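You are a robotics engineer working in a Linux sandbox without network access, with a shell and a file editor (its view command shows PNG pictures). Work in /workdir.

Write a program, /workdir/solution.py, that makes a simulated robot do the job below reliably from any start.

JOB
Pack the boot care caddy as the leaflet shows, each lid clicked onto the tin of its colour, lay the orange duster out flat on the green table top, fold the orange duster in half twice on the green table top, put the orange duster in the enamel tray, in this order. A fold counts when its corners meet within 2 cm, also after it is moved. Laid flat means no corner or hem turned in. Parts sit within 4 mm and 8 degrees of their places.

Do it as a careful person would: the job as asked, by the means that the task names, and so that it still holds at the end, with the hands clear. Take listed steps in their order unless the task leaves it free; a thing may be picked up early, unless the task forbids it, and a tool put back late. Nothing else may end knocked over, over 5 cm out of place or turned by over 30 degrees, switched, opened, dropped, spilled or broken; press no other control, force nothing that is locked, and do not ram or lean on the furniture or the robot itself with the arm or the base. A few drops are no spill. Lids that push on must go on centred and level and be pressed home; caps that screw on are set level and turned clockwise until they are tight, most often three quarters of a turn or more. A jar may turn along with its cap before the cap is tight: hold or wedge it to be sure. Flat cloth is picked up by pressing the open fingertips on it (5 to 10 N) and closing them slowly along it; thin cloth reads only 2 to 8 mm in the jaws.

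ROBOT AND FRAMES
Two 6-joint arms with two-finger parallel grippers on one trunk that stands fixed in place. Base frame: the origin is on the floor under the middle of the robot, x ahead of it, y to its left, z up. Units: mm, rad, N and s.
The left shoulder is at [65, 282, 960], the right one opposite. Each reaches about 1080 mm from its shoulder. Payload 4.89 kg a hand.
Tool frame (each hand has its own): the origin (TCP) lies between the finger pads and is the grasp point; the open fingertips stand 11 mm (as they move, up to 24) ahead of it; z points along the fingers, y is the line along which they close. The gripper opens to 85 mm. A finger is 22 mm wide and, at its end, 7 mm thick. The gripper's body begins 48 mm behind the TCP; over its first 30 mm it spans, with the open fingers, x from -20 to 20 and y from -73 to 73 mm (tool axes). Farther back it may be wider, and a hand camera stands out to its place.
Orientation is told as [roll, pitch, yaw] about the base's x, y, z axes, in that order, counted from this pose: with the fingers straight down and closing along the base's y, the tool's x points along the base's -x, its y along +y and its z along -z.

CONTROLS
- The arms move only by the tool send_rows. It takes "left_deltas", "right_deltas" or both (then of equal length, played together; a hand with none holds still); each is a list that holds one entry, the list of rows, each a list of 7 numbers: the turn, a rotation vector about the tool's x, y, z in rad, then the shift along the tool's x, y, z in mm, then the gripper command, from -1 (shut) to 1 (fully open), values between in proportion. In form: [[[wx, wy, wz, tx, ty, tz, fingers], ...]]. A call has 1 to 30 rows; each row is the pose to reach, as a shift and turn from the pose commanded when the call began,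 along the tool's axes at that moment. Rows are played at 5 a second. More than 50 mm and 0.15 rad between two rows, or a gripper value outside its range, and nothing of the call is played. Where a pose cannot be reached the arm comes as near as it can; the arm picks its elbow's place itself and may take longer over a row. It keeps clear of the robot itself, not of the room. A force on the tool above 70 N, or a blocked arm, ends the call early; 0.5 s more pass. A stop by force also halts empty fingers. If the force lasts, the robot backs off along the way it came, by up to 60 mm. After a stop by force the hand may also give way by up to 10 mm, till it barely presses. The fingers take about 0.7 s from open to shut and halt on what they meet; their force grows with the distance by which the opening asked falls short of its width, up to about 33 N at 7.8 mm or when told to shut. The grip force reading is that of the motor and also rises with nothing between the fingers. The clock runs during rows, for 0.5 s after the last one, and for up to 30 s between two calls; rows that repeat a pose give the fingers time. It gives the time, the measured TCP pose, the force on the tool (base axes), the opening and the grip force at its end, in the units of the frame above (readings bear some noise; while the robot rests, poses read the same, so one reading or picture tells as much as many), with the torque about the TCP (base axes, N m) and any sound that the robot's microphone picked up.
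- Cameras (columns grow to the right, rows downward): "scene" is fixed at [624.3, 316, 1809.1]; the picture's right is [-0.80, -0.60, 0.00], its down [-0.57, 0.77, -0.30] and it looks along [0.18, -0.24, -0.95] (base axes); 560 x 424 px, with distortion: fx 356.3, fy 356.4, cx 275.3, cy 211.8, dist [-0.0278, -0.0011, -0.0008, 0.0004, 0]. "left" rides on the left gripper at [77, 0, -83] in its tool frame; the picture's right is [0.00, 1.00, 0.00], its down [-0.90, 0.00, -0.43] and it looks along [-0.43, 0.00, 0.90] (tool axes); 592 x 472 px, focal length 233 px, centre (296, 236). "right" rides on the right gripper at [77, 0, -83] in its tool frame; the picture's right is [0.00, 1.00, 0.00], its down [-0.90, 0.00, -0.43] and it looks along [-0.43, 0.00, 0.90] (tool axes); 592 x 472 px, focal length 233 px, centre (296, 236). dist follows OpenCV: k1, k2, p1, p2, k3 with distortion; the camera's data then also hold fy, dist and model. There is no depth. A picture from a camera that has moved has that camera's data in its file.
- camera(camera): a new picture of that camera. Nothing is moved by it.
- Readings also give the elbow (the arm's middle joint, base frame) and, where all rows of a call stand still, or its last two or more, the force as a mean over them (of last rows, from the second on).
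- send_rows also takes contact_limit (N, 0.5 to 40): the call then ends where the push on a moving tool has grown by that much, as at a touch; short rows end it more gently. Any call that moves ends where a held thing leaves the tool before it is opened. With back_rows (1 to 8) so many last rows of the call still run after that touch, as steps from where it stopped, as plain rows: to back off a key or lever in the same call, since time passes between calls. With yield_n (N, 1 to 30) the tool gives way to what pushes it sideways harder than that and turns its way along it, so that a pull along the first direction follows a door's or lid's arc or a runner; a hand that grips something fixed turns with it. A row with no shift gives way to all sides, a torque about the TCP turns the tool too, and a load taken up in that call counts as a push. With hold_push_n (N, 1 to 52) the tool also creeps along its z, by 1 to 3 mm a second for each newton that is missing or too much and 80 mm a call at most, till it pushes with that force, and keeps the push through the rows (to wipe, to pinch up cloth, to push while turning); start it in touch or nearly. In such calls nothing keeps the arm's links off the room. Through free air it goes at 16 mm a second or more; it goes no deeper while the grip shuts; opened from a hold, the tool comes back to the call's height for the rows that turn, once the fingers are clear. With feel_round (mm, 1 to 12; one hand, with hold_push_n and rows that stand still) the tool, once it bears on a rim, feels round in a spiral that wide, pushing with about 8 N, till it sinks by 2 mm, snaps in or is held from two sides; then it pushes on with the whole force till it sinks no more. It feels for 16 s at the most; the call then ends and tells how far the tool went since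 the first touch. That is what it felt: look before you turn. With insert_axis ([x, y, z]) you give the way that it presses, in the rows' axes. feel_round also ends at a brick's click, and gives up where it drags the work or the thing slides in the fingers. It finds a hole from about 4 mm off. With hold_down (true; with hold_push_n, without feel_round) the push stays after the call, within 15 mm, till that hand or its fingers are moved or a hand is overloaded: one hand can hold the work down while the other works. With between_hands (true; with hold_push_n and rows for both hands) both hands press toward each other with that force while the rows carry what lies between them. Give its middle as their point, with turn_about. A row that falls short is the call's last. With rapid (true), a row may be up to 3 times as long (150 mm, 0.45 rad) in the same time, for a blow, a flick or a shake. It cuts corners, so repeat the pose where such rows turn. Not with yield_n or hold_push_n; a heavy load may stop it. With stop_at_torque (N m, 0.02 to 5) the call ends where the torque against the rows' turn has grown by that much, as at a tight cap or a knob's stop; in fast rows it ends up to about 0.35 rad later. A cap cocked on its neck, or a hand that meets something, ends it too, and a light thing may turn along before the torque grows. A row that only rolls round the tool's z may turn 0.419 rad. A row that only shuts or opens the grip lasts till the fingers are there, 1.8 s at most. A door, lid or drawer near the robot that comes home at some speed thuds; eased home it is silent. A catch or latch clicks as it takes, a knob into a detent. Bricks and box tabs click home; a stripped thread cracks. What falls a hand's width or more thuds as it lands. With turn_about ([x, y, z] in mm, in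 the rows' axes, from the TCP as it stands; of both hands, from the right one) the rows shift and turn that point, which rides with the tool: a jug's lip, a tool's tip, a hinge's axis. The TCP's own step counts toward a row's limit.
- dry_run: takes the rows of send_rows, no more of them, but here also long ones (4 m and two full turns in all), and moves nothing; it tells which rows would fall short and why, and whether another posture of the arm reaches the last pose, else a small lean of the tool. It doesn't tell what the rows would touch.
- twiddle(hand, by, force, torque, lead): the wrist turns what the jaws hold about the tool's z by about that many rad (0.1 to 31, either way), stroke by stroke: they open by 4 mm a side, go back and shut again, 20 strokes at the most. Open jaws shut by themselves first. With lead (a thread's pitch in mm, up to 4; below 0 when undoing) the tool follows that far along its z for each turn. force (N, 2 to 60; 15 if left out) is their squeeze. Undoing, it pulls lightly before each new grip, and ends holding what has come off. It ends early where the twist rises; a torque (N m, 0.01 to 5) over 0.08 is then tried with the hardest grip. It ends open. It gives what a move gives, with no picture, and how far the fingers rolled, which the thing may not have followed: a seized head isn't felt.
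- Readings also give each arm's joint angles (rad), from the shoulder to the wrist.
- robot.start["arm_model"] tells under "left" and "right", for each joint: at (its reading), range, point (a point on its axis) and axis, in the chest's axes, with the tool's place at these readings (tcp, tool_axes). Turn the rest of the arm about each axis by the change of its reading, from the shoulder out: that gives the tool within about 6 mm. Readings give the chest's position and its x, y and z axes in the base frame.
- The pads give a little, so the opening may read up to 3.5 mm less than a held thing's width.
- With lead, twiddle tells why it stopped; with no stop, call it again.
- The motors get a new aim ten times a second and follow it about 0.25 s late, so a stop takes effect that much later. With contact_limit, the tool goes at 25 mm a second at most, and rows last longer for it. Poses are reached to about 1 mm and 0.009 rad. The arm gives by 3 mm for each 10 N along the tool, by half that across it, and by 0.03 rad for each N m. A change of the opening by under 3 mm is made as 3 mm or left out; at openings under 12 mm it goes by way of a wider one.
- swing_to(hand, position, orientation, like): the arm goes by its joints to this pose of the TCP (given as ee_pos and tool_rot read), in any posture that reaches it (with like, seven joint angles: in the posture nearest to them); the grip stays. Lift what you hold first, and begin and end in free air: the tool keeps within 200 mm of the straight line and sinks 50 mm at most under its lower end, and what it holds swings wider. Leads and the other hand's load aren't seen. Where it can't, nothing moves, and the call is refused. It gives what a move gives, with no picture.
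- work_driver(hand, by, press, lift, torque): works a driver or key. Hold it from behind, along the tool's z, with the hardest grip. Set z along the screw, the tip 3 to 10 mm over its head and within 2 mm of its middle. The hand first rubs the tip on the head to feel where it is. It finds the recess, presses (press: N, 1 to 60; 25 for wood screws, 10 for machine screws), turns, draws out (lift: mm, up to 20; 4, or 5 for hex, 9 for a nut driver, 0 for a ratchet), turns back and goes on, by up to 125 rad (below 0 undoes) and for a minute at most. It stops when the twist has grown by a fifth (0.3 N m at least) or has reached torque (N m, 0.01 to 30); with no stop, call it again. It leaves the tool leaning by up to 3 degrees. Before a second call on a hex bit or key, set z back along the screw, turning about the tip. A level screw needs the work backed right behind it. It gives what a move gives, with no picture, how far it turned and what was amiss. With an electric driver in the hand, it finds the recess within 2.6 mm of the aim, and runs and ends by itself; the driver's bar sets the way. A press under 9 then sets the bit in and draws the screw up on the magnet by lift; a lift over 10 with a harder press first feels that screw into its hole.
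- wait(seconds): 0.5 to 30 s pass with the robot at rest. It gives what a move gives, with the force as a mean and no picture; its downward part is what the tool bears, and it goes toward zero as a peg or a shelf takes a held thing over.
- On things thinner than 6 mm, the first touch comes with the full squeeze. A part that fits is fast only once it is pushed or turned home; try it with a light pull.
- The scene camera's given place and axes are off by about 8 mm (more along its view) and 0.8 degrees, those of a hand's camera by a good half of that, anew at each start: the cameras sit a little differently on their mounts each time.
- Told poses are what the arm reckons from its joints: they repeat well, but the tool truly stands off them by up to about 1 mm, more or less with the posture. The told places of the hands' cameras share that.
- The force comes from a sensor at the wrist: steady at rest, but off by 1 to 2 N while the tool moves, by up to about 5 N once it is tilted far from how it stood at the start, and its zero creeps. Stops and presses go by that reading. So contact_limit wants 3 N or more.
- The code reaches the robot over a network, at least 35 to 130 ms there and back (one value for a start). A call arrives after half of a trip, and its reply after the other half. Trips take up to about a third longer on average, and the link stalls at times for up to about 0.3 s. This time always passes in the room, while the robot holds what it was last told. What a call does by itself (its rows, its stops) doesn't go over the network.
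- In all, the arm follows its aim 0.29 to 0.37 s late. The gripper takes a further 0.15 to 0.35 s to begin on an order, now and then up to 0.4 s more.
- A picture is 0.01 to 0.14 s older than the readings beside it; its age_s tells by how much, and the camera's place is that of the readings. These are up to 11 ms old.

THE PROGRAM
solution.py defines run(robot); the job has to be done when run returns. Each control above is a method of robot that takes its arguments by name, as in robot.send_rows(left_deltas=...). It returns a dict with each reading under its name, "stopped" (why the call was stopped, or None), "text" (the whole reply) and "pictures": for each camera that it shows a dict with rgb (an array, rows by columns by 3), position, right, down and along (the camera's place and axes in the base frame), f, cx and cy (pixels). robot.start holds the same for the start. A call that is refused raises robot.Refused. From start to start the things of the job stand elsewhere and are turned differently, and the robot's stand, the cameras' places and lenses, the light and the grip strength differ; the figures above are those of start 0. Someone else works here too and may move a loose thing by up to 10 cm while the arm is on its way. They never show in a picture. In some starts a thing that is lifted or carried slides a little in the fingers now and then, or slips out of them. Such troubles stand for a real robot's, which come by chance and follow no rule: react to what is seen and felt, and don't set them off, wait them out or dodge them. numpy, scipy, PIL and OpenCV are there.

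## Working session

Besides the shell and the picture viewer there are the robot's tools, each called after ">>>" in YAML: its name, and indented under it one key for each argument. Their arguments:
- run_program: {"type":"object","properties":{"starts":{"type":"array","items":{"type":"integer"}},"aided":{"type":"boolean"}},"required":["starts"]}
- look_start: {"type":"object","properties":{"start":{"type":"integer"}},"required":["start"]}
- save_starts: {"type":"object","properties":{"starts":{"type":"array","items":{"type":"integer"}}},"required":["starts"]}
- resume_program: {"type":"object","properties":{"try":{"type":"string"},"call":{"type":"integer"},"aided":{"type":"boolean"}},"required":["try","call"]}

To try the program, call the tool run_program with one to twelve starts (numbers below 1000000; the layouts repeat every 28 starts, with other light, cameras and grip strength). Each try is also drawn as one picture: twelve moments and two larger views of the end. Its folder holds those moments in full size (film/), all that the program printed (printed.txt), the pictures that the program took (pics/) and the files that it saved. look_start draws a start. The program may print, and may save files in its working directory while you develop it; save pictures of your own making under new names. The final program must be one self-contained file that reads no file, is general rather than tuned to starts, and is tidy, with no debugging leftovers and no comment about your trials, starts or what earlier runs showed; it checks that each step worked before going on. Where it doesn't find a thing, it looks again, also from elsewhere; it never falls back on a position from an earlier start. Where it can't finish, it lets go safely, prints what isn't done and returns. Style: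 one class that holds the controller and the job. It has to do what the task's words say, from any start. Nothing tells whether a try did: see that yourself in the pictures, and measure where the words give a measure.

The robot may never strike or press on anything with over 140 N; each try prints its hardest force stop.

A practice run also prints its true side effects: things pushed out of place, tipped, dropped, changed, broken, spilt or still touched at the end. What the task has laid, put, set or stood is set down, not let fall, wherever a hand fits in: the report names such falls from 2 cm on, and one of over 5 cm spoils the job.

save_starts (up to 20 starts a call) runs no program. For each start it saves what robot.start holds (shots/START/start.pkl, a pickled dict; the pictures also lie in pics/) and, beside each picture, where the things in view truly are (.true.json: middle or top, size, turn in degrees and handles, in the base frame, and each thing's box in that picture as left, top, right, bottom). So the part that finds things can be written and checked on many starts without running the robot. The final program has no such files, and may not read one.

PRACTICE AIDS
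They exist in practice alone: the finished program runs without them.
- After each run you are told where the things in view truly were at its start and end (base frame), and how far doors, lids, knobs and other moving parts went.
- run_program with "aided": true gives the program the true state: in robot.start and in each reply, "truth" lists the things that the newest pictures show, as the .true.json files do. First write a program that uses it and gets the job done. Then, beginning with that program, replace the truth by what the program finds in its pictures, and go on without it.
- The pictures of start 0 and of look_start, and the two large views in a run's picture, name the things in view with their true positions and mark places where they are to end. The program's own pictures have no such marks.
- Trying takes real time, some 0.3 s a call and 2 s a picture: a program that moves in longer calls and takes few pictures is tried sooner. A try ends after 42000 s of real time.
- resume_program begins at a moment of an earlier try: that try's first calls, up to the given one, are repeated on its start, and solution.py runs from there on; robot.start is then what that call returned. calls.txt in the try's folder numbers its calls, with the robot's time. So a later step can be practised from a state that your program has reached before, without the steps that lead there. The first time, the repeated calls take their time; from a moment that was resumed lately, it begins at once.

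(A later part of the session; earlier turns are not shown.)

```bash
cd /workdir; sed -n 1,520p src/f_cloth.py
```

```text
    # ---------------------------------------------------------------- seeing the duster and the tray

    def orange(self, view, places, level):
        """Where a view shows the duster's colour, the caddy apart, and where it shows anything."""
        tone, shown = self.plan_view(view, places, TABLE + level)
        orange = (shown & (self.likeness(tone, "cloth") > 0.5)).astype(np.uint8)
        step = places[1, 0, 0] - places[0, 0, 0]
        margin = 4 if view.camera in self.calibrated else 14
        for name, (position, axes) in self.things.items():
            half_x, half_y, height = np.add(SIZE[shape_of(name)], margin)
            box = position + np.array(list(itertools.product((-half_x, half_x), (-half_y, half_y), (0, height)))) @ axes.T
            shadow = view.eye + (box - view.eye) * (TABLE + level - view.eye[2]) / (box - view.eye)[:, 2:]
            if name != TRAY:
                hull = cv2.convexHull(((shadow[:, 1::-1] - places[0, 0, ::-1]) / step).astype(np.int32))
                cv2.fillConvexPoly(orange, hull, 0)
        return cv2.medianBlur(orange, 3), shown

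    def silhouette(self, view, centre, level=2.0):
        """The outline of the duster as a view shows it, counter-clockwise, with a point every millimetre."""
        places = self.grid(centre, 340, 1)
        orange, shown = self.orange(view, places, level)
        local = (places @ self.table.axes[:2, :2])
        orange *= np.all((local > self.table.low - 25) & (local < self.table.high), -1)
        contours, _ = cv2.findContours(orange, cv2.RETR_EXTERNAL, cv2.CHAIN_APPROX_NONE)
        contour = max(contours, key=cv2.contourArea, default=None)
        if contour is None or cv2.contourArea(contour) < 10000:
            return None
        contour = contour[:, 0, ::-1]
        cut = ndimage.binary_dilation(np.pad(~shown[1:-1, 1:-1], 1, constant_values=True), iterations=3)
        rim = ndimage.gaussian_filter1d(places[0, 0] + contour, 1.5, axis=0, mode="wrap")
        area = cv2.contourArea(rim.astype(np.float32), oriented=True)
        rim = np.concatenate([rim, rim[:1]])[::int(np.sign(area))]
        walked = np.concatenate([[0], np.cumsum(np.linalg.norm(np.diff(rim, axis=0), axis=1))])
        rim = np.stack([np.interp(np.arange(int(walked[-1])), walked, rim[:, k]) for k in (0, 1)], 1)
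        moments = cv2.moments(rim.astype(np.float32))
        return SimpleNamespace(rim=rim, area=abs(area), cut=cut[tuple(contour.T)].sum() > 8, view=view,
                               centre=np.array([moments["m10"], moments["m01"]]) / moments["m00"])

    def spot_duster(self, views):
        """Where the views show the largest patch of the duster's colour on the table."""
        places = self.grid((700, 0), 900, 5)
        local = places @ self.table.axes[:2, :2]
        inside = np.all((local > self.table.low) & (local < self.table.high - 20), -1)
        patches = []
        for view in views:
            labels, count = ndimage.label(self.orange(view, places, 15)[0] * inside)
            patches += [places[labels == label + 1] for label in range(count)]
        largest = max(patches, key=len, default=[])
        return largest.mean(0) if len(largest) > 250 else None

    def see_duster(self):
        """Looks at the duster from above until all of it is in the picture, searching the table if need be."""
        spots = self.table_spots()[::3]
        for attempt in range(8):
            if self.duster is None:
                spot = spots[attempt % len(spots)]
                hand = "left" if spot[1] > -100 else "right"
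                self.park(OTHER[hand])
                self.duster = self.spot_duster([self.look_at(hand, spot, 420, opening=85), self.look("scene")])
                continue
            hand = self.packer if np.linalg.norm(self.duster - self.shoulder(self.packer)[:2]) < 995 else OTHER[self.packer]
            target = at(self.duster + 25 * unit(self.shoulder(hand)[:2] - self.duster), TABLE)
            self.park(OTHER[hand])
            seen = self.silhouette(self.look_at(hand, target, 340 + 25 * min(attempt, 3), opening=85), target)
            self.dbg_cloth(seen)  #DBG
            self.duster = seen and seen.centre
            if seen and (not seen.cut or attempt > 2):
                return seen
        raise RuntimeError("the duster is not to be seen")

    def fit_tray(self, view, pose):
        """Fits the tray to a view, allowing for a camera that sits higher or lower than it is told."""
        fit = self.fit(view, TRAY, pose, self.level_freedoms("tray", 10), slight=[(0, 0, 25, 0, 0, 0)])
        self.dbg_tray(fit)  #DBG
        if fit and fit.support > 0.6 and fit.shown > 0.7 and abs(fit.pose[0][2] - TABLE) < 20:
            fit.pose = at(fit.pose[0], TABLE), fit.pose[1]
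            return fit

    def see_tray(self, views):
        """Finds the tray, going to look at the likeliest places of it in the views.
        A camera that sees it for the first time is calibrated on it."""
        guesses = [guess for view in views for guess in self.guess_blocks(view, TRAY, (700, 0), 700)
                   if self.on_table(guess[1], -60)]
        places = [self.things[TRAY][0]] if TRAY in self.things else []
        places += [guess[1] for guess in sorted(guesses, key=lambda guess: -guess[0])[:3]]
        for place in places + self.table_spots()[::2]:
            for _ in range(2):
                hand = "left" if place[1] > 0 else "right"
                self.park(OTHER[hand])
                view = self.look_at(hand, place, 340, opening=85)
                guesses = [guess for guess in self.guess_blocks(view, TRAY, place, 330) if self.on_table(guess[1], -60)]
                if not guesses:
                    break
                score, place, yaw = guesses[0]
                fits = [self.fit_tray(view, (place, spin(yaw + quarter))) for quarter in (0, np.pi / 2)]
                fit = min(filter(None, fits), key=lambda fit: fit.error, default=None)
                if score > 0.5 and fit:
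                    if hand not in self.calibrated:
                        fits = [fit] + [self.fit_tray(self.look_at(hand, place, 280, twist), fit.pose) for twist in (-1.3, 1.3)]
                        self.calibrate(hand, [(TRAY, fit) for fit in fits if fit])
                        self.aim(view)
                        fit = self.fit_tray(view, fit.pose) or fit
                    self.things[TRAY] = fit.pose
                    return view
        raise RuntimeError("the tray is not to be seen")

    def outside_tray(self, places):
        """How far places lie outside the tray's rim."""
        position, axes = self.things[TRAY]
        return (abs((places - position[:2]) @ axes[:2, :2]) - SIZE["tray"][:2]).max(-1)

    @staticmethod
    def corner(rim, index):
        """The tip of the outline near a point of it, and the directions of the edges after and before."""
        lines = []
        for way in (1, -1):
            points = rim[(index + way * np.arange(8, 45)) % len(rim)]
            direction = np.linalg.svd(points - points.mean(0))[2][0]
            lines.append((points.mean(0), direction * np.sign(direction @ (points[-1] - points[0]))))
        (first, after), (second, before) = lines
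        tip = first + after * np.linalg.lstsq(np.stack([after, -before], 1), second - first, rcond=None)[0][0]
        blunt = np.linalg.norm(rim - tip, axis=1).min()
        angle = (heading(before) - heading(after)) % (2 * np.pi)
        return SimpleNamespace(tip=tip if blunt < 6 else rim[index], index=index, blunt=blunt, angle=angle,
                               inward=toward(heading(after) + angle / 2))

    def outermost(self, seen, direction):
        return self.corner(seen.rim, np.argmax(seen.rim @ direction)).tip

    def corners(self, rim):
        """The outline's corners, in their order."""
        ahead, behind = np.roll(rim, -18, 0) - rim, rim - np.roll(rim, 18, 0)
        bend = wrap(heading(ahead.T) - heading(behind.T))
        sharpest = (bend == ndimage.maximum_filter1d(bend, 45, mode="wrap")) & (bend > 0.6)
        found = [self.corner(rim, index) for index in np.flatnonzero(sharpest)]
        return [corner for corner in found if corner.angle < 2.3 and depth_in(rim, corner.tip + 55 * corner.inward) > 12]

    # ---------------------------------------------------------------- choosing where to work

    def find_edge(self, views):
        """Measures the line of the table's front edge closely."""
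        table = self.table
        places = (np.arange(table.low[0], table.high[0], 6)[:, None, None] * table.axes[:2, 0]
                  + (table.low[1] + np.arange(-30, 30, 0.5))[:, None] * table.axes[:2, 1])
        points = []
        for view in views:
            tone, shown = self.plan_view(view, places, TABLE)
            green = self.likeness(tone, "table") > 0.5
            change = np.linalg.norm(ndimage.gaussian_filter1d(tone, 3, axis=1, order=1), axis=-1)
            clean = shown.all(1) & green[:, -20:].all(1) & ~green[:, :20].any(1) & (self.likeness(tone, "cloth") < 0.5).all(1)
            points += list(places[clean, change[clean].argmax(1)])
        self.P('edge points', len(points), table.low[1], np.degrees(heading(table.axes[:, 1])))  #DBG
        if len(points) > 30:
            along, point = cv2.fitLine(np.float32(points), cv2.DIST_L1, 0, 0.01, 0.001).reshape(2, 2)
            table.axes = spin(heading(along * np.sign(along @ table.axes[:2, 0])))
            table.low[1] = point @ table.axes[:2, 1]
            self.P('edge', table.low[1], np.degrees(heading(table.axes[:, 1])), np.percentile(points @ table.axes[:2, 1], (10, 30, 70, 90)))  #DBG

    def map_ground(self, views):
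        """Maps how far each place is from the end of the bare table, and from things that stand on it."""
        places = self.grid((700, 0), 900, 4)
        bare = ndimage.binary_closing(self.bare_table(views, places), iterations=3)
        for name in (CADDY, TRAY):
            position, axes = self.things[name]
            bare &= distance_to(shape_of(name), (np.dstack([places, 0 * bare + TABLE + 9]) - position) @ axes) > 0
        local = places @ self.table.axes[:2, :2]
        self.table.low[1] = np.percentile(local[bare][:, 1], 0.4)
        clear = bare | (local[..., 1] < self.table.low[1] + 12) & (local[..., 1] > self.table.low[1] - 200)
        self.ground = places, *(4 * (ndimage.distance_transform_edt(free) - ndimage.distance_transform_edt(~free))
                                for free in (bare, clear))

    def leeway(self, points):
        """For each set of points, how far it stays from the end of the bare table, and from things."""
        places, *layers = self.ground
        spots = np.moveaxis(points - places[0, 0], -1, 0) / 4
        return [ndimage.map_coordinates(layer, spots, order=1, mode="nearest").min(-1) for layer in layers]

    def site(self, lying, passing, hands, facing):
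        """The best origin and heading for a lay, whose points must lie on the bare table or pass clear of things
        or be reached by a hand. It should head so far round from straight away from the robot."""
        places, bare, _ = self.ground
        origins = places[(bare > 30) & (np.linalg.norm(places, axis=-1) < 1050)][::3]
        best = None
        for yaw in heading(self.table.axes[:, 0]) + np.radians(np.arange(0, 360, 5)):
            askew = abs(wrap(yaw - facing - heading(origins.T)))
            near, askew = origins[askew < 0.8], askew[askew < 0.8]
            if not len(near):
                continue

            def placed(points):
                return near[:, None] + np.array(points) @ spin(yaw)[:2, :2].T

            cost = 25 * askew ** 2
            for room, enough in ((self.leeway(placed(passing))[1], 20), (self.leeway(placed(lying))[0], 30)):
                cost += 0.5 * np.maximum(enough - room, 0) + 3 * np.maximum(10 - room, 0)
            for hand, points in hands.items():
                far = np.linalg.norm(placed(points) - self.shoulder(hand)[:2], axis=-1)
                cost += (np.maximum(abs(far - 620) - 180, 0) ** 2).sum(1) / 1200
            if best is None or cost.min() < best[0]:
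                best = cost.min(), near[cost.argmin()], toward(yaw)
        self.P('site', best[0], best[1], np.degrees(heading(best[2])))  #DBG
        return best[1:]

    def make_room(self):
        """Pushes the caddy back by a little, and square to the table's edge, with the sides of both fingers."""
        hand, (position, axes), back = self.packer, self.things[CADDY], self.table.axes[:, 1]
        depth = min(38, self.table.back - 105 - position @ back)
        goal = position + (depth - 58 - 10) * back + 13 * UP
        start = goal - (depth + 12 + 60 * abs(axes[:, 0] @ back)) * back
        stance = heading(back), 0.35 * np.cross(back, UP)
        self.sweep({hand: (start + 130 * UP, *stance)}, {hand: (start + 20 * UP, *stance)}, opening=85, settle=1)
        self.sweep({hand: (start - 14 * UP + 14 * 0.35 * back, *stance)}, {hand: (goal - 14 * UP + 14 * 0.35 * back, *stance)},
                   contact_limit=25)
        self.dbg2('pushed')  #DBG
        self.sweep({hand: (goal - 25 * back, *stance)}, {hand: (goal - 40 * back + 110 * UP, *stance)})
        self.things[CADDY] = position + depth * back, self.table.axes * ((1, 1, 1) if axes[:, 1] @ back > 0 else (-1, -1, 1))
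        self.things.update({name: self.seat(name) for name in self.packed})
        view = self.look_at(hand, self.things[CADDY][0], 260, opening=85)
        self.see_caddy(view, {name: self.seat(name) for name in self.packed})

    def choose_bench(self):
        """Chooses the place on the table where the duster is to be laid out; tells how much room it leaves."""
        back, half = self.table.axes[:, 1], SHEET / 2
        middle = 0.6 * self.things[CADDY][0] + 0.4 * self.things[TRAY][0]
        middle += back * (self.table.low[1] + 190 - middle @ back)
        views = [self.look_at(self.packer, middle, 420, twist, opening=85) for twist in (-0.9, 0.9)]
        self.map_ground(views)
        self.find_edge(views)
        ahead, aside = self.table.axes[:2, 1], -self.table.axes[:2, 0]
        edges = self.table.low[1] * ahead + np.arange(-900, 900, 4)[:, None] * aside
        room = self.leeway(edges[:, None] + patch((35, SHEET + 7), (-half, half)) @ (ahead, aside))[0]
        cost = 0.5 * np.maximum(30 - room, 0) + 3 * np.maximum(10 - room, 0)
        for (hand, side), along in itertools.product(SIDE.items(), (0, 270)):
            far = np.linalg.norm(edges + along * ahead + side * 120 * aside - self.shoulder(hand)[:2], axis=-1)
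            cost += np.maximum(abs(far - 620) - 180, 0) ** 2 / 1200
        edge = edges[cost.argmin()]
        centre = edge + (half + 7) * ahead
        self.bench = SimpleNamespace(edge=edge, centre=centre, ahead=ahead, aside=aside,
                                     facing=snap(heading(centre), heading(ahead)))
        self.P('bench', edge, cost.min(), room[cost.argmin()])  #DBG
        return room[cost.argmin()]
< truncated lines 243-281 >
...]
            likely = self.posture(hand, self.pose(hand))[2] - self.posture(hand, (place, tool_axes(goal)))[2]
            now[hand] = self.tip(hand), goal - likely - wrap(goal - yaw - likely), lean
        dense = {hand: [] for hand in now}
        for start, goal in zip((now,) + stations, stations):
            for hand, share in itertools.product(now, np.linspace(0, 1, 240)):
                tip, yaw, lean = (a + share * (b - a) for a, b in zip(start[hand], goal[hand]))
                dense[hand].append(self.leaned(hand, tip, turn(lean) @ tool_axes(yaw)))
        effort = np.max([[max(np.linalg.norm(b[0] - a[0]) / step, np.linalg.norm(b[1] - a[1]) / 0.17)
                          for a, b in zip(poses, poses[1:])] for poses in dense.values()], 0).cumsum()
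        picks = 1 + np.searchsorted(effort, np.linspace(0, effort[-1], int(effort[-1]) + 2)[1:] - 1e-9)
        picks = np.concatenate([picks, np.full(settle, picks[-1])])
        return self.play({hand: [(*poses[pick], self.opening[hand] if opening is None else float(opening))
                                 for pick in picks] for hand, poses in dense.items()}, **options)

    def stances(self, hand, place, inward, swing, opening):
        """The ways in which a hand can stand with its fingers in a row along a direction and turn by swing afterwards."""
        ways = []
        for flip, pitch in itertools.product((-1, 1), np.radians(np.arange(-40, 41, 5))):
            yaw = heading(inward) + flip * np.pi / 2
            axes = tool_axes(yaw, pitch)
            tip = at(place + 7 * np.clip(6 * pitch, -1, 1) * toward(yaw), TABLE + 11 * abs(np.sin(pitch)))
            pose = tip - fingertip(0) * axes[:, 2], axes
            rolls = [self.posture(hand, (pose[0], tool_axes(yaw + share * swing)))[2] for share in (0, 0.5, 1)]
            room = self.room(pose, opening, self.things)
            if self.reaches(hand, pose, 6) and max(np.abs(rolls)) < 2.6 and np.ptp(rolls) < abs(swing) + 0.1 and room > 0:
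                cost = 40 * abs(pitch) + max(np.abs(rolls)) + 2 * max(8 - room, 0)
                ways.append(SimpleNamespace(cost=cost, tip=tip, pose=pose, yaw=yaw, flip=flip, pitch=pitch))
        return sorted(ways, key=lambda way: way.cost)

    def touch_down(self, spots, opening, force, clear=20.0, later=()):
        """Presses the fingertips of one hand or both on cloth, standing so that the later moves of both are possible.
        A spot is the place between the fingers, the direction of their row, and how far the hand is to turn afterwards.
        Gives the stances taken."""
        best = None
        for ways in itertools.product(*(self.stances(hand, *spot, opening) for hand, spot in spots.items())):
            cost = sum(way.cost for way in ways)
            if best is None or cost < best[0]:
                gap = min(self.gap({hand: compose(move, way.pose) for hand, way in zip(spots, ways)})
                          for move in ((np.zeros(3), np.eye(3)), *later))
                cost += 0.4 * max(45 - gap, 0)
                if gap > 20 and (best is None or cost < best[0]):
                    best = cost, dict(zip(spots, ways))
        self.dbg_spots(spots, best)  #DBG
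        if best is None:
            raise RuntimeError("the hands cannot get at the duster")

        def above(height):
            return {hand: (way.tip + height * UP, way.yaw, split(way.pose[1])[0]) for hand, way in best[1].items()}

        for hand in sorted(spots, key=lambda hand: np.linalg.norm(self.tip(hand)[:2] - spots[hand][0])):
            self.sweep({hand: above(135)[hand]}, step=45, opening=opening)
        self.sweep(above(clear), settle=1)
        self.sweep(above(2), contact_limit=6)
        self.play({hand: [(*self.pose(hand), opening)] * 4 for hand in spots}, hold_push_n=min(force, 6))
        return best[1]

    def rise(self, hands):
        self.play({hand: [(*self.within_reach(hand, raised(self.pose(hand), rise)), self.opening[hand])
                          for rise in (10, 25, 50, 85, 125)] for hand in hands})

    def pinch(self, hand, place, inward, opening, drift, swing=0.0, twist=0.0, force=6.0, clear=20.0):
        """Pinches cloth with the fingers' row twisted so far from a direction. While they close, the hand drifts
        by a share of their way: at a half, the inner finger stays where it is. If it catches nothing, it rises again."""
        way = self.touch_down({hand: (place, toward(heading(inward) + twist), swing)}, opening, force, clear)[hand]
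        self.dbg2('pressed')  #DBG
        drift = drift * at(inward, 0)
        if self.gap({hand: (way.pose[0] + opening * drift, way.pose[1])}) < 16:
            drift = np.zeros(3)
        for _ in range(6):
            opening, (position, axes) = min(opening, self.width(hand)), self.pose(hand)
            widths = [*np.arange(opening, 2.5, -4.0)[1:], 0, 0, 0]
            if not self.play({hand: [(position + (opening - width) * drift, axes, width) for width in widths]}, hold_push_n=force):
                break
        self.dbg2('pinched')  #DBG
        self.pinched[hand] = way.flip * np.pi / 2 + twist
        if not 1.4 < self.width(hand) < 25:
            self.play({hand: [(*raised(self.pose(hand), 8), 0.0)]})
            self.let_go([hand])
        return hand in self.pinched

    def check_grip(self):
        if any(self.width(hand) < 0.7 for hand in self.pinched):
            raise RuntimeError("the duster is not in the fingers")

    def inward(self, hand):
        """The heading from a pinching hand into the cloth."""
        return split(self.pose(hand)[1])[1] - self.pinched[hand]

    def let_go(self, hands):
        self.play({hand: [(*self.pose(hand), opening) for opening in (15.0, 30.0, 40.0, 40.0, 40.0)] for hand in hands})
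        for hand in hands:
            del self.pinched[hand]
        self.rise(hands)

    def carry(self, *stations, **options):
        """Leads the pinching hands through stations: {hand: (place, heading of the pinch)}. They turn as far
        as the wrists allow, and two hands lean away from each other as far as the arms need."""
        yaws, full = {hand: split(self.pose(hand)[1])[1] for hand in stations[0]}, []
        neutral = {}
        for hand, yaw in yaws.items():
            _, bearing, roll, _ = self.posture(hand, (self.tip(hand), tool_axes(yaw)))
            neutral[hand] = yaw + roll - bearing
        for station in stations:
            for hand, (place, inward) in station.items():
                middle = neutral[hand] + self.posture(hand, (place, DOWNWARD))[1]
                yaws[hand] = np.clip(yaws[hand] + wrap(inward + self.pinched[hand] - yaws[hand]), middle - 2.7, middle + 2.7)
            leans = dict.fromkeys(station, np.zeros(3))
            for lean in np.arange(0, 0.6, 0.06) if len(station) == 2 else ():
                apart = heading(station["left"][0] - station["right"][0])
                leans = {hand: pointing(apart, -side * lean) for hand, side in SIDE.items()}
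                if self.gap({hand: self.leaned(hand, station[hand][0], turn(leans[hand]) @ tool_axes(yaws[hand]))
                             for hand in SIDE}) > 30:
                    break
            full.append({hand: (place, yaws[hand], leans[hand]) for hand, (place, _) in station.items()})
        stopped = self.sweep(*full, **options)
        self.check_grip()
        if stopped and "contact_limit" not in options:
            raise RuntimeError(stopped)
        return stopped

    def span(self):
        return (self.tip("left") - self.tip("right"))[:2] if len(self.pinched) == 2 else np.zeros(2)

    def hang(self, place, height, across, inwards):
        """Lifts the duster so high and takes it to a place, with the line from the right hand to the left one
        heading across, and the pinches on these headings."""
        hands, span = list(self.pinched), self.span()
        middle, half = np.mean([self.tip(hand)[:2] for hand in hands], 0), np.linalg.norm(span) / 2
        swing = wrap(across - heading(span)) if half else 0.0
        before = {hand: self.inward(hand) for hand in hands}
        turns = {hand: swing + (wrap(inwards[hand] - swing - before[hand]) if hand in inwards else 0) for hand in hands}

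        def station(share, level):
            return {hand: (at(middle + share * (place - middle) + SIDE[hand] * half * toward(heading(span) + share * swing),
                              TABLE + level), before[hand] + share * turns[hand]) for hand in hands}

        self.carry(station(0, 100), step=20)
        self.carry(*[station(share, height) for share in np.linspace(0, 1, 5)], settle=2)

    def lay(self, origin, direction, course, slack=0.0):
        """Leads the hanging duster along a course of distances from an origin and heights over the table."""
        span = self.span() - slack * unit(self.span())
        self.carry(*[{hand: (at(origin + along * direction + SIDE[hand] * span / 2, TABLE + height), self.inward(hand))
                      for hand in self.pinched} for along, height in course], step=25, settle=1)
        self.dbg2('laid')  #DBG

    def glide(self, places, pivot, course, force=5.0, apart=0.0):
        """Slides and turns the duster under the shut fingertips of both hands, which press on these places and
        draw apart by so much. The course lists where the pivot goes and how far the duster has turned by then."""
        across = heading(places["left"] - places["right"])
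        self.touch_down({hand: (place, toward(across + np.pi / 2), course[-1][1]) for hand, place in places.items()}, 0.0, force,
                        later=[(at(goal, 0) - spin(swing) @ at(pivot, 0), spin(swing)) for goal, swing in course[-2:]])
        steps = [(pivot, 0.0)]
        for goal, swing in course + course[-1:]:
            start, turned = steps[-1]
            count = int(max(np.linalg.norm(goal - start) / 15, abs(swing - turned) / 0.1, apart / 10)) + 1
            steps += [(start + share * (goal - start), turned + share * (swing - turned))
                      for share in np.arange(1, count + 1) / count]
        tracks = {}
        for hand, side in SIDE.items():
            position, axes = self.pose(hand)
            pivots = pivot - side * apart / 2 * np.outer(ramp(np.arange(1, len(steps)), 0, 0.75 * len(steps)), toward(across))
            tracks[hand] = [(at(place, 0) + spin(swing) @ (position - at(origin, 0)), spin(swing) @ axes, 0.0)
                            for (place, swing), origin in zip(steps[1:], pivots)]
        try:
            self.play(tracks, hold_push_n=force)
            self.dbg2('glided')  #DBG
            self.duster = course[-1][0]
        finally:
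            self.rise(places)

    # ---------------------------------------------------------------- opening the duster out

    def pin(self, hand, place, direction, opening, force):
        """Holds something down at a place with the fingertips, which lean toward a heading to leave the other hand room."""
        stance = direction, pointing(direction, 0.55)
        tip = at(place, TABLE + 6) + (fingertip(0) - fingertip(opening)) * (turn(stance[1]) @ -UP)
        self.sweep({hand: (tip + at(-50 * toward(direction), 140), *stance)}, {hand: (tip + 20 * UP, *stance)},
                   opening=opening, step=45, settle=1)
        self.sweep({hand: (tip, *stance)}, contact_limit=5)
        self.press(hand, min(force, 7), 3, hold_down=True)
        self.press(hand, force, 3, hold_down=True)
        self.dbg2('pinned')  #DBG

    def handholds(self, hand, seen, attempt):
        """Places to pinch the duster, with the direction of the fingers' row: a third of the way along
        a hem where a corner lies open, else at the tips of the heap."""
        corners = sorted(self.corners(seen.rim), key=lambda corner: np.linalg.norm(corner.tip - self.bench.edge))
        holds = []
        for corner, way in itertools.product(corners, (1, -1)) if attempt % 3 else ():
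            hem = seen.rim[(corner.index + way * np.arange(120)) % len(seen.rim)] - corner.tip
            inward = way * toward(heading(hem[-1]) + np.pi / 2)
            if abs(corner.angle - np.pi / 2) < 0.25 and abs(hem @ inward).max() < 7:
                holds.append((corner.tip + 95 * unit(hem[-1]) + 22 * inward, unit(hem[-1]), 0.0))
        holds += [(corner.tip + 42 * corner.inward, corner.inward, 0.5) for corner in corners if self.outside_tray(corner.tip) > 20]
        holds.append((seen.centre, self.bench.aside, 0.0))
        return [hold for hold in holds
                if self.stances(hand, *hold[:2], 0.0, 46) and (hold[0] - self.bench.edge) @ self.bench.ahead > 30]

    def steady_tray(self, hand, seen, place):
        """Holds the tray down where the duster may have caught on its rim, if that leaves the other hand
        room at a place; tells whether it does."""
        tray = self.things[TRAY][0]
        outward = unit((tray - self.shoulder(hand))[:2])
        spot, direction = tray[:2] - 25 * outward, heading(outward)
        poses = {hand: self.leaned(hand, at(spot, TABLE), turn(pointing(direction, 0.55)) @ tool_axes(direction))}
        gap = min(self.gap({**poses, OTHER[hand]: self.leaned(OTHER[hand], at(place, TABLE + height), DOWNWARD)})
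                  for height in (0, 160))
        self.P('steady', self.outside_tray(seen.rim).min(), gap)  #DBG
        if self.outside_tray(seen.rim).min() > 15 or gap < 35 or np.linalg.norm(tray - self.shoulder(hand)) > 1110 or self.misses:
            return False
        self.sweep({OTHER[hand]: (at(place + 40 * unit(place - spot), TABLE + 160), 0.0, np.zeros(3))}, step=45)
        self.pin(hand, spot, direction, 0, 30)
        return True

    def lift_heap(self, seen, attempt):
        """Pinches the heaped duster and draws it up clear of the table; gives the hand."""
        hand = min(SIDE, key=lambda hand: np.linalg.norm(seen.centre - self.shoulder(hand)[:2]))
        self.park(OTHER[hand])
        holds = self.handholds(hand, seen, attempt)
        if not holds:
            raise RuntimeError("the hands cannot get at the duster")
        place, along, drift = holds[attempt // 2 % len(holds)]
        steadied = self.steady_tray(OTHER[hand], seen, place)
        if not self.pinch(hand, place, along, 46, drift, clear=45):
            raise RuntimeError("the duster was not caught")
        place = self.tip(hand)
        self.carry({hand: (at(place, TABLE + 170), self.inward(hand))}, step=18)
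        self.carry({hand: (at(place, TABLE + 400), self.inward(hand))})
        if steadied:
            self.move(OTHER[hand], raised(self.pose(OTHER[hand]), 60))
        self.park(OTHER[hand])
        return hand

    def trail(self, end, direction, length):
        """Drags out on the table a duster that hangs by up to length, until the hands are at the end."""
        self.lay(end, direction, [(-length - 70, length + 15), (10 - length, length - 35), (-20, 22), (0, 12)])
        self.duster = end - direction * length / 2
```

```bash
cd /workdir; sed -n 243,282p src/f_cloth.py
```

```text
    def prepare_bench(self):
        """Finds the tray and the duster, and clears a place to work."""
        self.park(self.packer)
        views = [self.look("scene")]
        views.append(self.see_tray(views))
        self.duster = self.spot_duster(views)
        self.park(OTHER[self.packer])
        if self.choose_bench() < 14:
            self.make_room()
            self.choose_bench()

    # ---------------------------------------------------------------- handling cloth

    def tip(self, hand):
        """Where a hand's fingertips are when they are shut."""
        position, axes = self.pose(hand)
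        return position + fingertip(0) * axes[:, 2]

    def leaned(self, hand, tip, axes):
        """The tool's pose with its shut fingertips at a place, leaning outward as far as the arm needs."""
        outward = np.cross(unit((tip - self.shoulder(hand)) * (1, 1, 0)), UP)
        lean, change = 0.0, 1.2
        for _ in range(10):
            tool = turn(lean * outward) @ axes
            pose = tip - fingertip(0) * tool[:, 2], tool
            short = self.posture(hand, pose)[0] > 806
            if not short and lean == 0:
                break
            change /= 2
            lean += change if short else -change
        return pose

    def sweep(self, *stations, step=35.0, opening=None, settle=0, **options):
        """Leads the fingertips of one hand or both through stations: {hand: (place, yaw, lean)}."""
        now = {}
        for hand in stations[0]:
            lean, yaw = split(self.pose(hand)[1])
            place, goal = stations[0][hand][:2]
            likely = self.posture(hand, self.pose(hand))[2] - self.posture(hand, (place, tool_axes(goal)))[2]
```

```bash
cd /workdir; sed -n 520,790p src/f_cloth.py
```

```text
    def give_way(self, hand, place):
        """Leans a pinching hand so that the other one has room over a place."""
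        tip, yaw = self.tip(hand), split(self.pose(hand)[1])[1]

        def worth(lean):
            pose = self.leaned(hand, tip, turn(lean) @ tool_axes(yaw))
            gap = min(self.gap({hand: pose, OTHER[hand]: self.leaned(OTHER[hand], at(place, TABLE + height), DOWNWARD)})
                      for height in (0, 135))
            free = self.room(pose, 0, self.things) > 5 and self.gap({hand: pose}) > 15
            return free, min(gap, 110) - 20 * np.linalg.norm(lean)

        lean = max((pointing(angle, size) for angle in np.arange(8) * np.pi / 4 for size in (0, 0.25, 0.5)), key=worth)
        self.P('give way', lean * 10, worth(lean), worth(0 * lean))  #DBG
        self.sweep({hand: (tip, yaw, lean)})

    def pinch_trailing(self, hand, expected, drags, swing):
        """With the other hand still holding, finds the corner that trails farthest behind the places from which
        the duster was dragged, and pinches it: lightly at first, for one layer, then harder and the other way across.
        Tells whether it did: a duster that already lies well open is left alone."""
        self.give_way(OTHER[hand], expected)
        seen = self.silhouette(self.look_at(hand, at(expected, TABLE), 300, opening=85), expected)
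        self.dbg_cloth(seen)  #DBG
        if seen is None:
            raise RuntimeError("the duster's corner is not to be seen")
        if seen.area > 0.62 * SHEET ** 2:
            return False
        lags = np.linalg.norm(seen.rim[:, None] - drags, axis=-1)
        corner = self.corner(seen.rim, np.argmax(lags.sum(1) + 3 * np.minimum(lags[:, 0], 150)))
        if np.linalg.norm(corner.tip - expected) > 50:
            self.give_way(OTHER[hand], corner.tip + 40 * corner.inward)
        for twist, opening, force in ((0, 40, 3.5), (0, 48, 6.0), (np.pi / 2, 48, 6.0), (0, 72, 6.0)):
            if self.pinch(hand, corner.tip + (18 + opening / 2) * corner.inward, corner.inward, opening,
                          0.0 if twist else 0.5, swing, twist, force):
                return True
        raise RuntimeError("the duster's corner was not caught")

    def take_hem(self, seen, attempt):
        """Gets two neighbouring corners of the heaped duster into the hands, unless it opens out on the way.
        Dragged from any point, it trails a corner; dragged from that corner and that point, it trails the next.
        This goes on while a hand holds several layers."""
        older = self.lift_heap(seen, attempt)
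        end, direction = self.site(patch((-340, -200), (-50, 50)), patch((-440, 30), (-100, 100)),
                                   {older: [(0, 0), (-400, 0)], OTHER[older]: [(-280, 0)]}, SIDE[older] * 1.3)
        self.carry({older: (at(end - 420 * direction, TABLE + 390), self.inward(older))}, settle=2)
        self.trail(end, direction, 350)
        if not self.pinch_trailing(OTHER[older], end - 280 * direction, [end], 0.0):
            return False
        for lap in range(4):
            side = SIDE[older]
            direction = self.bench.facing - (0.6 if lap else 0.4) * side
            end = self.bench.centre + 80 * toward(direction)
            self.hang(end - 315 * toward(direction), 285, direction + np.pi / 2, {})
            self.trail(end, toward(direction), 245)
            drags = [self.tip(OTHER[older])[:2], self.tip(older)[:2]]
            self.let_go([older])
            if not self.pinch_trailing(older, drags[0] - 230 * toward(direction - 0.5 * side), drags, -0.5 * side):
                return False
            older = OTHER[older]
            if self.width(older) < 2.9 and self.width(OTHER[older]) < (2.9 if lap < 2 else 3.7):
                break
        return True

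    def spread(self):
        """Stretches the duster between two neighbouring corners and lays it out toward the robot."""
        forward, leftward = toward(self.bench.facing), toward(self.bench.facing + np.pi / 2)
        place, length = self.bench.centre + 118 * forward, SHEET - 50
        self.hang(place, length + 45, heading(leftward), {hand: heading(-side * leftward) for hand, side in SIDE.items()})
        self.carry({hand: (at(place + side * 115 * leftward, TABLE + length + 45), self.inward(hand))
                    for hand, side in SIDE.items()}, contact_limit=4)
        self.dbg2('taut')  #DBG
        self.lay(place, forward, [(0, length + 12), (-90, length - 45), (-220, 22)], slack=6)
        self.let_go(list(SIDE))
        self.duster = self.bench.centre

    # ---------------------------------------------------------------- smoothing the duster

    def frame(self, seen):
        """The rectangle round the outline that is square to its straight stretches: its axes nearest to the bench's,
        its sides and how much of it the duster fills."""
        chords = heading((np.roll(seen.rim, -15, 0) - np.roll(seen.rim, 15, 0)).T)
        yaws = heading(self.bench.ahead) + np.radians(np.arange(-45, 45, 0.5))
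        yaw = yaws[np.exp(12 * np.cos(4 * (chords - yaws[:, None]))).sum(1).argmax()]
        axes = spin(yaw)[:2, :2]
        low, high = (seen.rim @ axes).min(0), (seen.rim @ axes).max(0)
        depth, width = high - low
        return SimpleNamespace(yaw=yaw, ahead=axes[:, 0], aside=axes[:, 1], centre=axes @ (low + high) / 2,
                               depth=depth, width=width, fill=seen.area / depth / width)

    def hem(self, seen, facing):
        """Where the hem that faces this way belongs: points along it, how far the duster stays from each,
        and how sharply the cloth is shaded where a flap turned over on top would lie."""
        axes = spin(facing)[:2, :2]
        low, high = np.percentile(seen.rim @ axes, (7, 93), axis=0)
        points = np.linspace((low[0] + SHEET, low[1]), (low[0] + SHEET, high[1]), 25) @ axes.T
        lack = np.array([max(-depth_in(seen.rim, point), 0) for point in points])
        places = self.grid(seen.centre, 200, 2)
        out, along = np.moveaxis(places @ axes, -1, 0)
        depth = np.interp(along, (points @ axes)[:, 1], lack)
        inside = cv2.fillPoly(np.zeros(out.shape, np.uint8), [((seen.rim - places[0, 0])[:, ::-1] / 2).astype(np.int32)], 1)
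        band = ndimage.binary_erosion(inside, iterations=5) & (depth > 0.3 * lack.max()) & (low[0] + SHEET - out < 2 * depth + 25)
        shading = ndimage.gaussian_gradient_magnitude(self.plan_view(seen.view, places, TABLE + 2)[0][..., 2], 0.7) / 2
        return SimpleNamespace(facing=facing, points=points, lack=lack, shading=np.percentile(np.append(shading[band], 0), 96))

    @staticmethod
    def on_cloth(seen, place):
        """A place, drawn toward the duster's middle until it lies well within the outline."""
        return next((spot for spot in np.linspace(place, seen.centre, 30) if depth_in(seen.rim, spot) > 22), seen.centre)

    @staticmethod
    def slack(seen, places):
        """How far two hands that press on the open duster may draw apart before it is taut between them."""
        row = heading(places["left"] - places["right"])
        along, beside = ((seen.rim - places["right"]) @ spin(row)[:2, :2]).T
        width = np.ptp(along[abs(beside) < 5])
        return np.clip(SHEET + 2 - width, 0, 25) if width > 0.6 * SHEET else 0.0

    def turn_round(self, seen, middle, swing, force=5.0):
        """Turns the duster about a middle where it has room for that, and takes that middle to the bench's."""
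        bench = self.bench
        spots = bench.centre + patch((-66, 0), (-90, 90)) @ (bench.ahead, bench.aside)
        swept = np.concatenate([(seen.rim[::10] - middle) @ spin(-share * swing)[:2, :2] for share in np.linspace(0, 1, 9)])
        bare, clear = self.leeway(spots[:, None] + swept)
        row = toward(bench.facing + np.pi / 2 - swing / 2)
        places = {hand: self.on_cloth(seen, seen.centre + side * 105 * row) for hand, side in SIDE.items()}
        nearest = min((place - middle) @ spin(-share * swing)[:2, :2] @ bench.ahead for place in places.values() for share in (0, 1))
        spot = spots[np.argmin(np.maximum(12 - clear, 0) + 0.05 * np.maximum(-bare, 0)
                               + 0.1 * np.linalg.norm(spots - bench.centre, axis=1)
                               + 5 * np.maximum(18 - nearest - (spots - bench.edge) @ bench.ahead, 0))]
        self.P('detour', spot - bench.centre)  #DBG
        self.glide(places, middle, [(spot, 0.0), (spot, swing), (bench.centre, swing)], force)
        self.tried = [(facing + swing, method) for facing, method in self.tried]

    def wipe(self, seen, frame, hem):
        """Slides most of the duster out over the table's edge and back, which unrolls what is tucked under it."""
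        edge, ahead = self.bench.edge, self.bench.ahead
        pivot = hem.points.mean(0) + SHEET / 2 * frame.ahead
        places = {hand: self.on_cloth(seen, pivot + 85 * frame.ahead + side * (frame.width / 2 - 40) * frame.aside)
                  for hand, side in SIDE.items()}
        swing = wrap(heading(ahead) - frame.yaw)
        out = edge + (25 - min((place - pivot) @ frame.ahead for place in places.values())) * ahead
        self.glide(places, pivot, [(out, swing), (out, swing), (self.bench.centre, swing)], apart=self.slack(seen, places))

    def comb(self, seen, frame, hem):
        """Pins one side of the duster and passes the other hand's fingertips outward just above it,
        which unrolls what is turned over on top."""
        outward, points, lack = toward(hem.facing), hem.points, hem.lack
        hand = "left" if wrap(hem.facing - self.bench.facing) > 0 else "right"
        pin = self.on_cloth(seen, points.mean(0) - (SHEET - 25) * outward)
        self.pin(OTHER[hand], pin, hem.facing, 85, 7)
        lanes = [lane for lane in range(0, len(points), 6) if lack[max(lane - 3, 0):lane + 4].max() > 0.25 * lack.max()]
        for lane in sorted(lanes, key=lambda lane: lack[lane]):
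            start = pin + 100 * outward + 0.6 * (points[lane] - points.mean(0))
            way = unit(points[lane] - start)
            yaw = heading(way) - SIDE[hand] * np.pi / 2
            end = points[lane] + 15 * way
            while self.room(self.leaned(hand, at(end, TABLE + 3), tool_axes(yaw)), 0, self.things) < 5 < (end - start) @ way:
                end = end - 3 * way

            def station(place, height):
                return {hand: (at(place, TABLE + height), yaw, np.zeros(3))}

            self.dbg_spots({hand: ((start + end) / 2, (end - start) / 46)}, None)  #DBG
            self.sweep(station(start, 50), station(start, 12), step=45, opening=0, settle=1)
            self.sweep(station(start + 5 * way, 3.2), station(end, 3.2), step=13, settle=1)
            self.sweep(station(end, 55))
        self.rise(SIDE)

    def was_tried(self, facing, method):
        return any(method == used and abs(wrap(facing - faced)) < 0.8 for faced, used in self.tried)

    def smooth(self, seen):
        """Works on the side of the duster that lacks most, in a way that has not been tried there since it last grew.
        The side is turned to the robot for wiping and to the left or right for combing. Tells whether a way was left."""
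        frame, bench, ways = self.frame(seen), self.bench, []
        if seen.area > self.largest + 0.015 * SHEET ** 2:
            self.largest, self.tried = seen.area, [way for way in self.tried[-1:] if way[1] == self.wipe]
        for facing in frame.yaw + np.arange(4) * np.pi / 2:
            hem = self.hem(seen, facing)
            flaw, on_top = np.ptp(hem.lack) + hem.lack.mean(), ramp(hem.shading, 0.025, 0.05)
            self.P(' side', round(np.degrees(wrap(facing))), round(flaw, 1), round(100 * hem.shading, 1), hem.lack[::3].round())  #DBG
            for method, goal, odds in ((self.wipe, heading(-bench.ahead), 1.0),
                                       (self.comb, bench.facing + np.pi / 2, 0.4 + 0.8 * on_top),
                                       (self.comb, bench.facing - np.pi / 2, 0.4 + 0.8 * on_top)):
                swing = wrap(goal - facing)
                if flaw > 5 and not self.was_tried(facing, method):
                    ways.append((odds * flaw / (1 + 0.25 * abs(swing)), hem, swing, method))
        if not ways:
            return False
        _, hem, swing, method = max(ways, key=lambda way: way[0])
        goal = hem.facing + swing
        self.tried.append((hem.facing, method))
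        for _ in range(3):
            middle = hem.points.mean(0) - SHEET / 2 * toward(hem.facing)
            self.P('SMOOTH', method.__name__, round(np.degrees(wrap(hem.facing))), 'swing', round(np.degrees(swing)), self.bench.centre - middle)  #DBG
            if abs(swing) < 0.35 and np.linalg.norm(self.bench.centre - middle) < (90 if method == self.wipe else 40):
                method(seen, frame, hem)
                break
            swing = np.clip(swing, -1.7, 1.7)
            self.turn_round(seen, middle, swing)
            seen = self.see_duster()
            if self.lies_flat(seen):
                break
            frame = self.frame(seen)
            hem = self.hem(seen, snap(hem.facing + swing, frame.yaw))
            swing = wrap(goal - hem.facing)
        return True

    def sharp_corners(self, seen):
        return [corner for corner in self.corners(seen.rim) if corner.blunt < 6]

    def lies_flat(self, seen):
        """Tells whether the duster shows its full size and four sharp corners."""
        tips = np.array([corner.tip for corner in self.sharp_corners(seen)])
        return len(tips) == 4 and seen.area > 0.94 * SHEET ** 2 and all(
            np.linalg.norm(tips - np.roll(tips, step, 0), axis=1).min() > 0.955 * SHEET * np.sqrt(step) for step in (1, 2))

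    def tauten(self, seen):
        """Draws the pleats out of the shortest hem of a duster whose corners all lie open; tells whether it did."""
        corners = [corner for corner in self.sharp_corners(seen) if abs(corner.angle - np.pi / 2) < 0.25]
        if len(corners) != 4 or seen.area < 0.88 * SHEET ** 2:
            return False
        pair = min(zip(corners, corners[1:] + corners[:1]), key=lambda pair: np.linalg.norm(pair[0].tip - pair[1].tip))
        spots = sorted((corner.tip + 50 * corner.inward for corner in pair), key=heading)
        places, middle = dict(zip(("right", "left"), spots)), np.mean(spots, 0)
        facing = heading(middle - seen.centre)
        if self.was_tried(facing, self.tauten) or min((spots - self.bench.edge) @ self.bench.ahead) < 20:
            return False
        self.tried.append((facing, self.tauten))
        self.P('SMOOTH', 'tauten', round(np.degrees(facing)), 'swing', round(self.slack(seen, places)))  #DBG
        self.glide(places, middle, [(middle, 0.0)], 4.0, self.slack(seen, places) + 3)
        self.duster = seen.centre
        return True

    def square_up(self, seen):
        frame = self.frame(seen)
        self.turn_round(seen, frame.centre, wrap(heading(self.bench.ahead) - frame.yaw))

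    def flatten(self, seen):
        if self.lies_flat(seen):
            self.square_up(seen)
        elif seen.area < 0.56 * SHEET ** 2 or not (self.tauten(seen) or self.smooth(seen)):
            self.largest, self.tried = 0.0, []
            if self.take_hem(seen, next(self.lifts)):
                self.spread()

    # ---------------------------------------------------------------- folding

    def present(self, seen, length, jut):
        """Slides the duster, which is about so long, until its near side juts out evenly over the table's edge.
        Gives how it is seen then, and its length."""
        bench, frame = self.bench, self.frame(seen)
        length = max(np.ptp(np.percentile(seen.rim @ frame.ahead, (5, 95))), length - 3)
        goal = bench.edge + (length / 2 - jut - 5 * (self.misses % 3)) * bench.ahead
        for _ in range(4):
            frame = self.frame(seen)
            middle = frame.centre + frame.ahead * (np.percentile((seen.rim - frame.centre) @ frame.ahead, 95) - length / 2)
            swing = wrap(heading(bench.ahead) - frame.yaw)
            self.P('present', length, goal - middle, np.degrees(swing))  #DBG
            if abs((goal - middle) @ bench.ahead) + abs(swing) * frame.width / 2 < 6 and abs((goal - middle) @ bench.aside) < 40:
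                return seen, length
            places = {hand: middle + (60 - length / 2) * frame.ahead + side * max(0.37 * frame.width, 52) * frame.aside
                      for hand, side in SIDE.items()}
            self.glide(places, middle, [(goal, swing)], 5.0 if frame.width > 200 else 10.0, self.slack(seen, places))
            seen = self.see_duster()
        raise RuntimeError("the duster does not slide into place")

    @staticmethod
    def jaw(hand, direction, lean, toe):
        """The yaw and lean of a hand that leans toward a heading with one finger over the other,
        toed in by an angle and with its camera on the outer side."""
```

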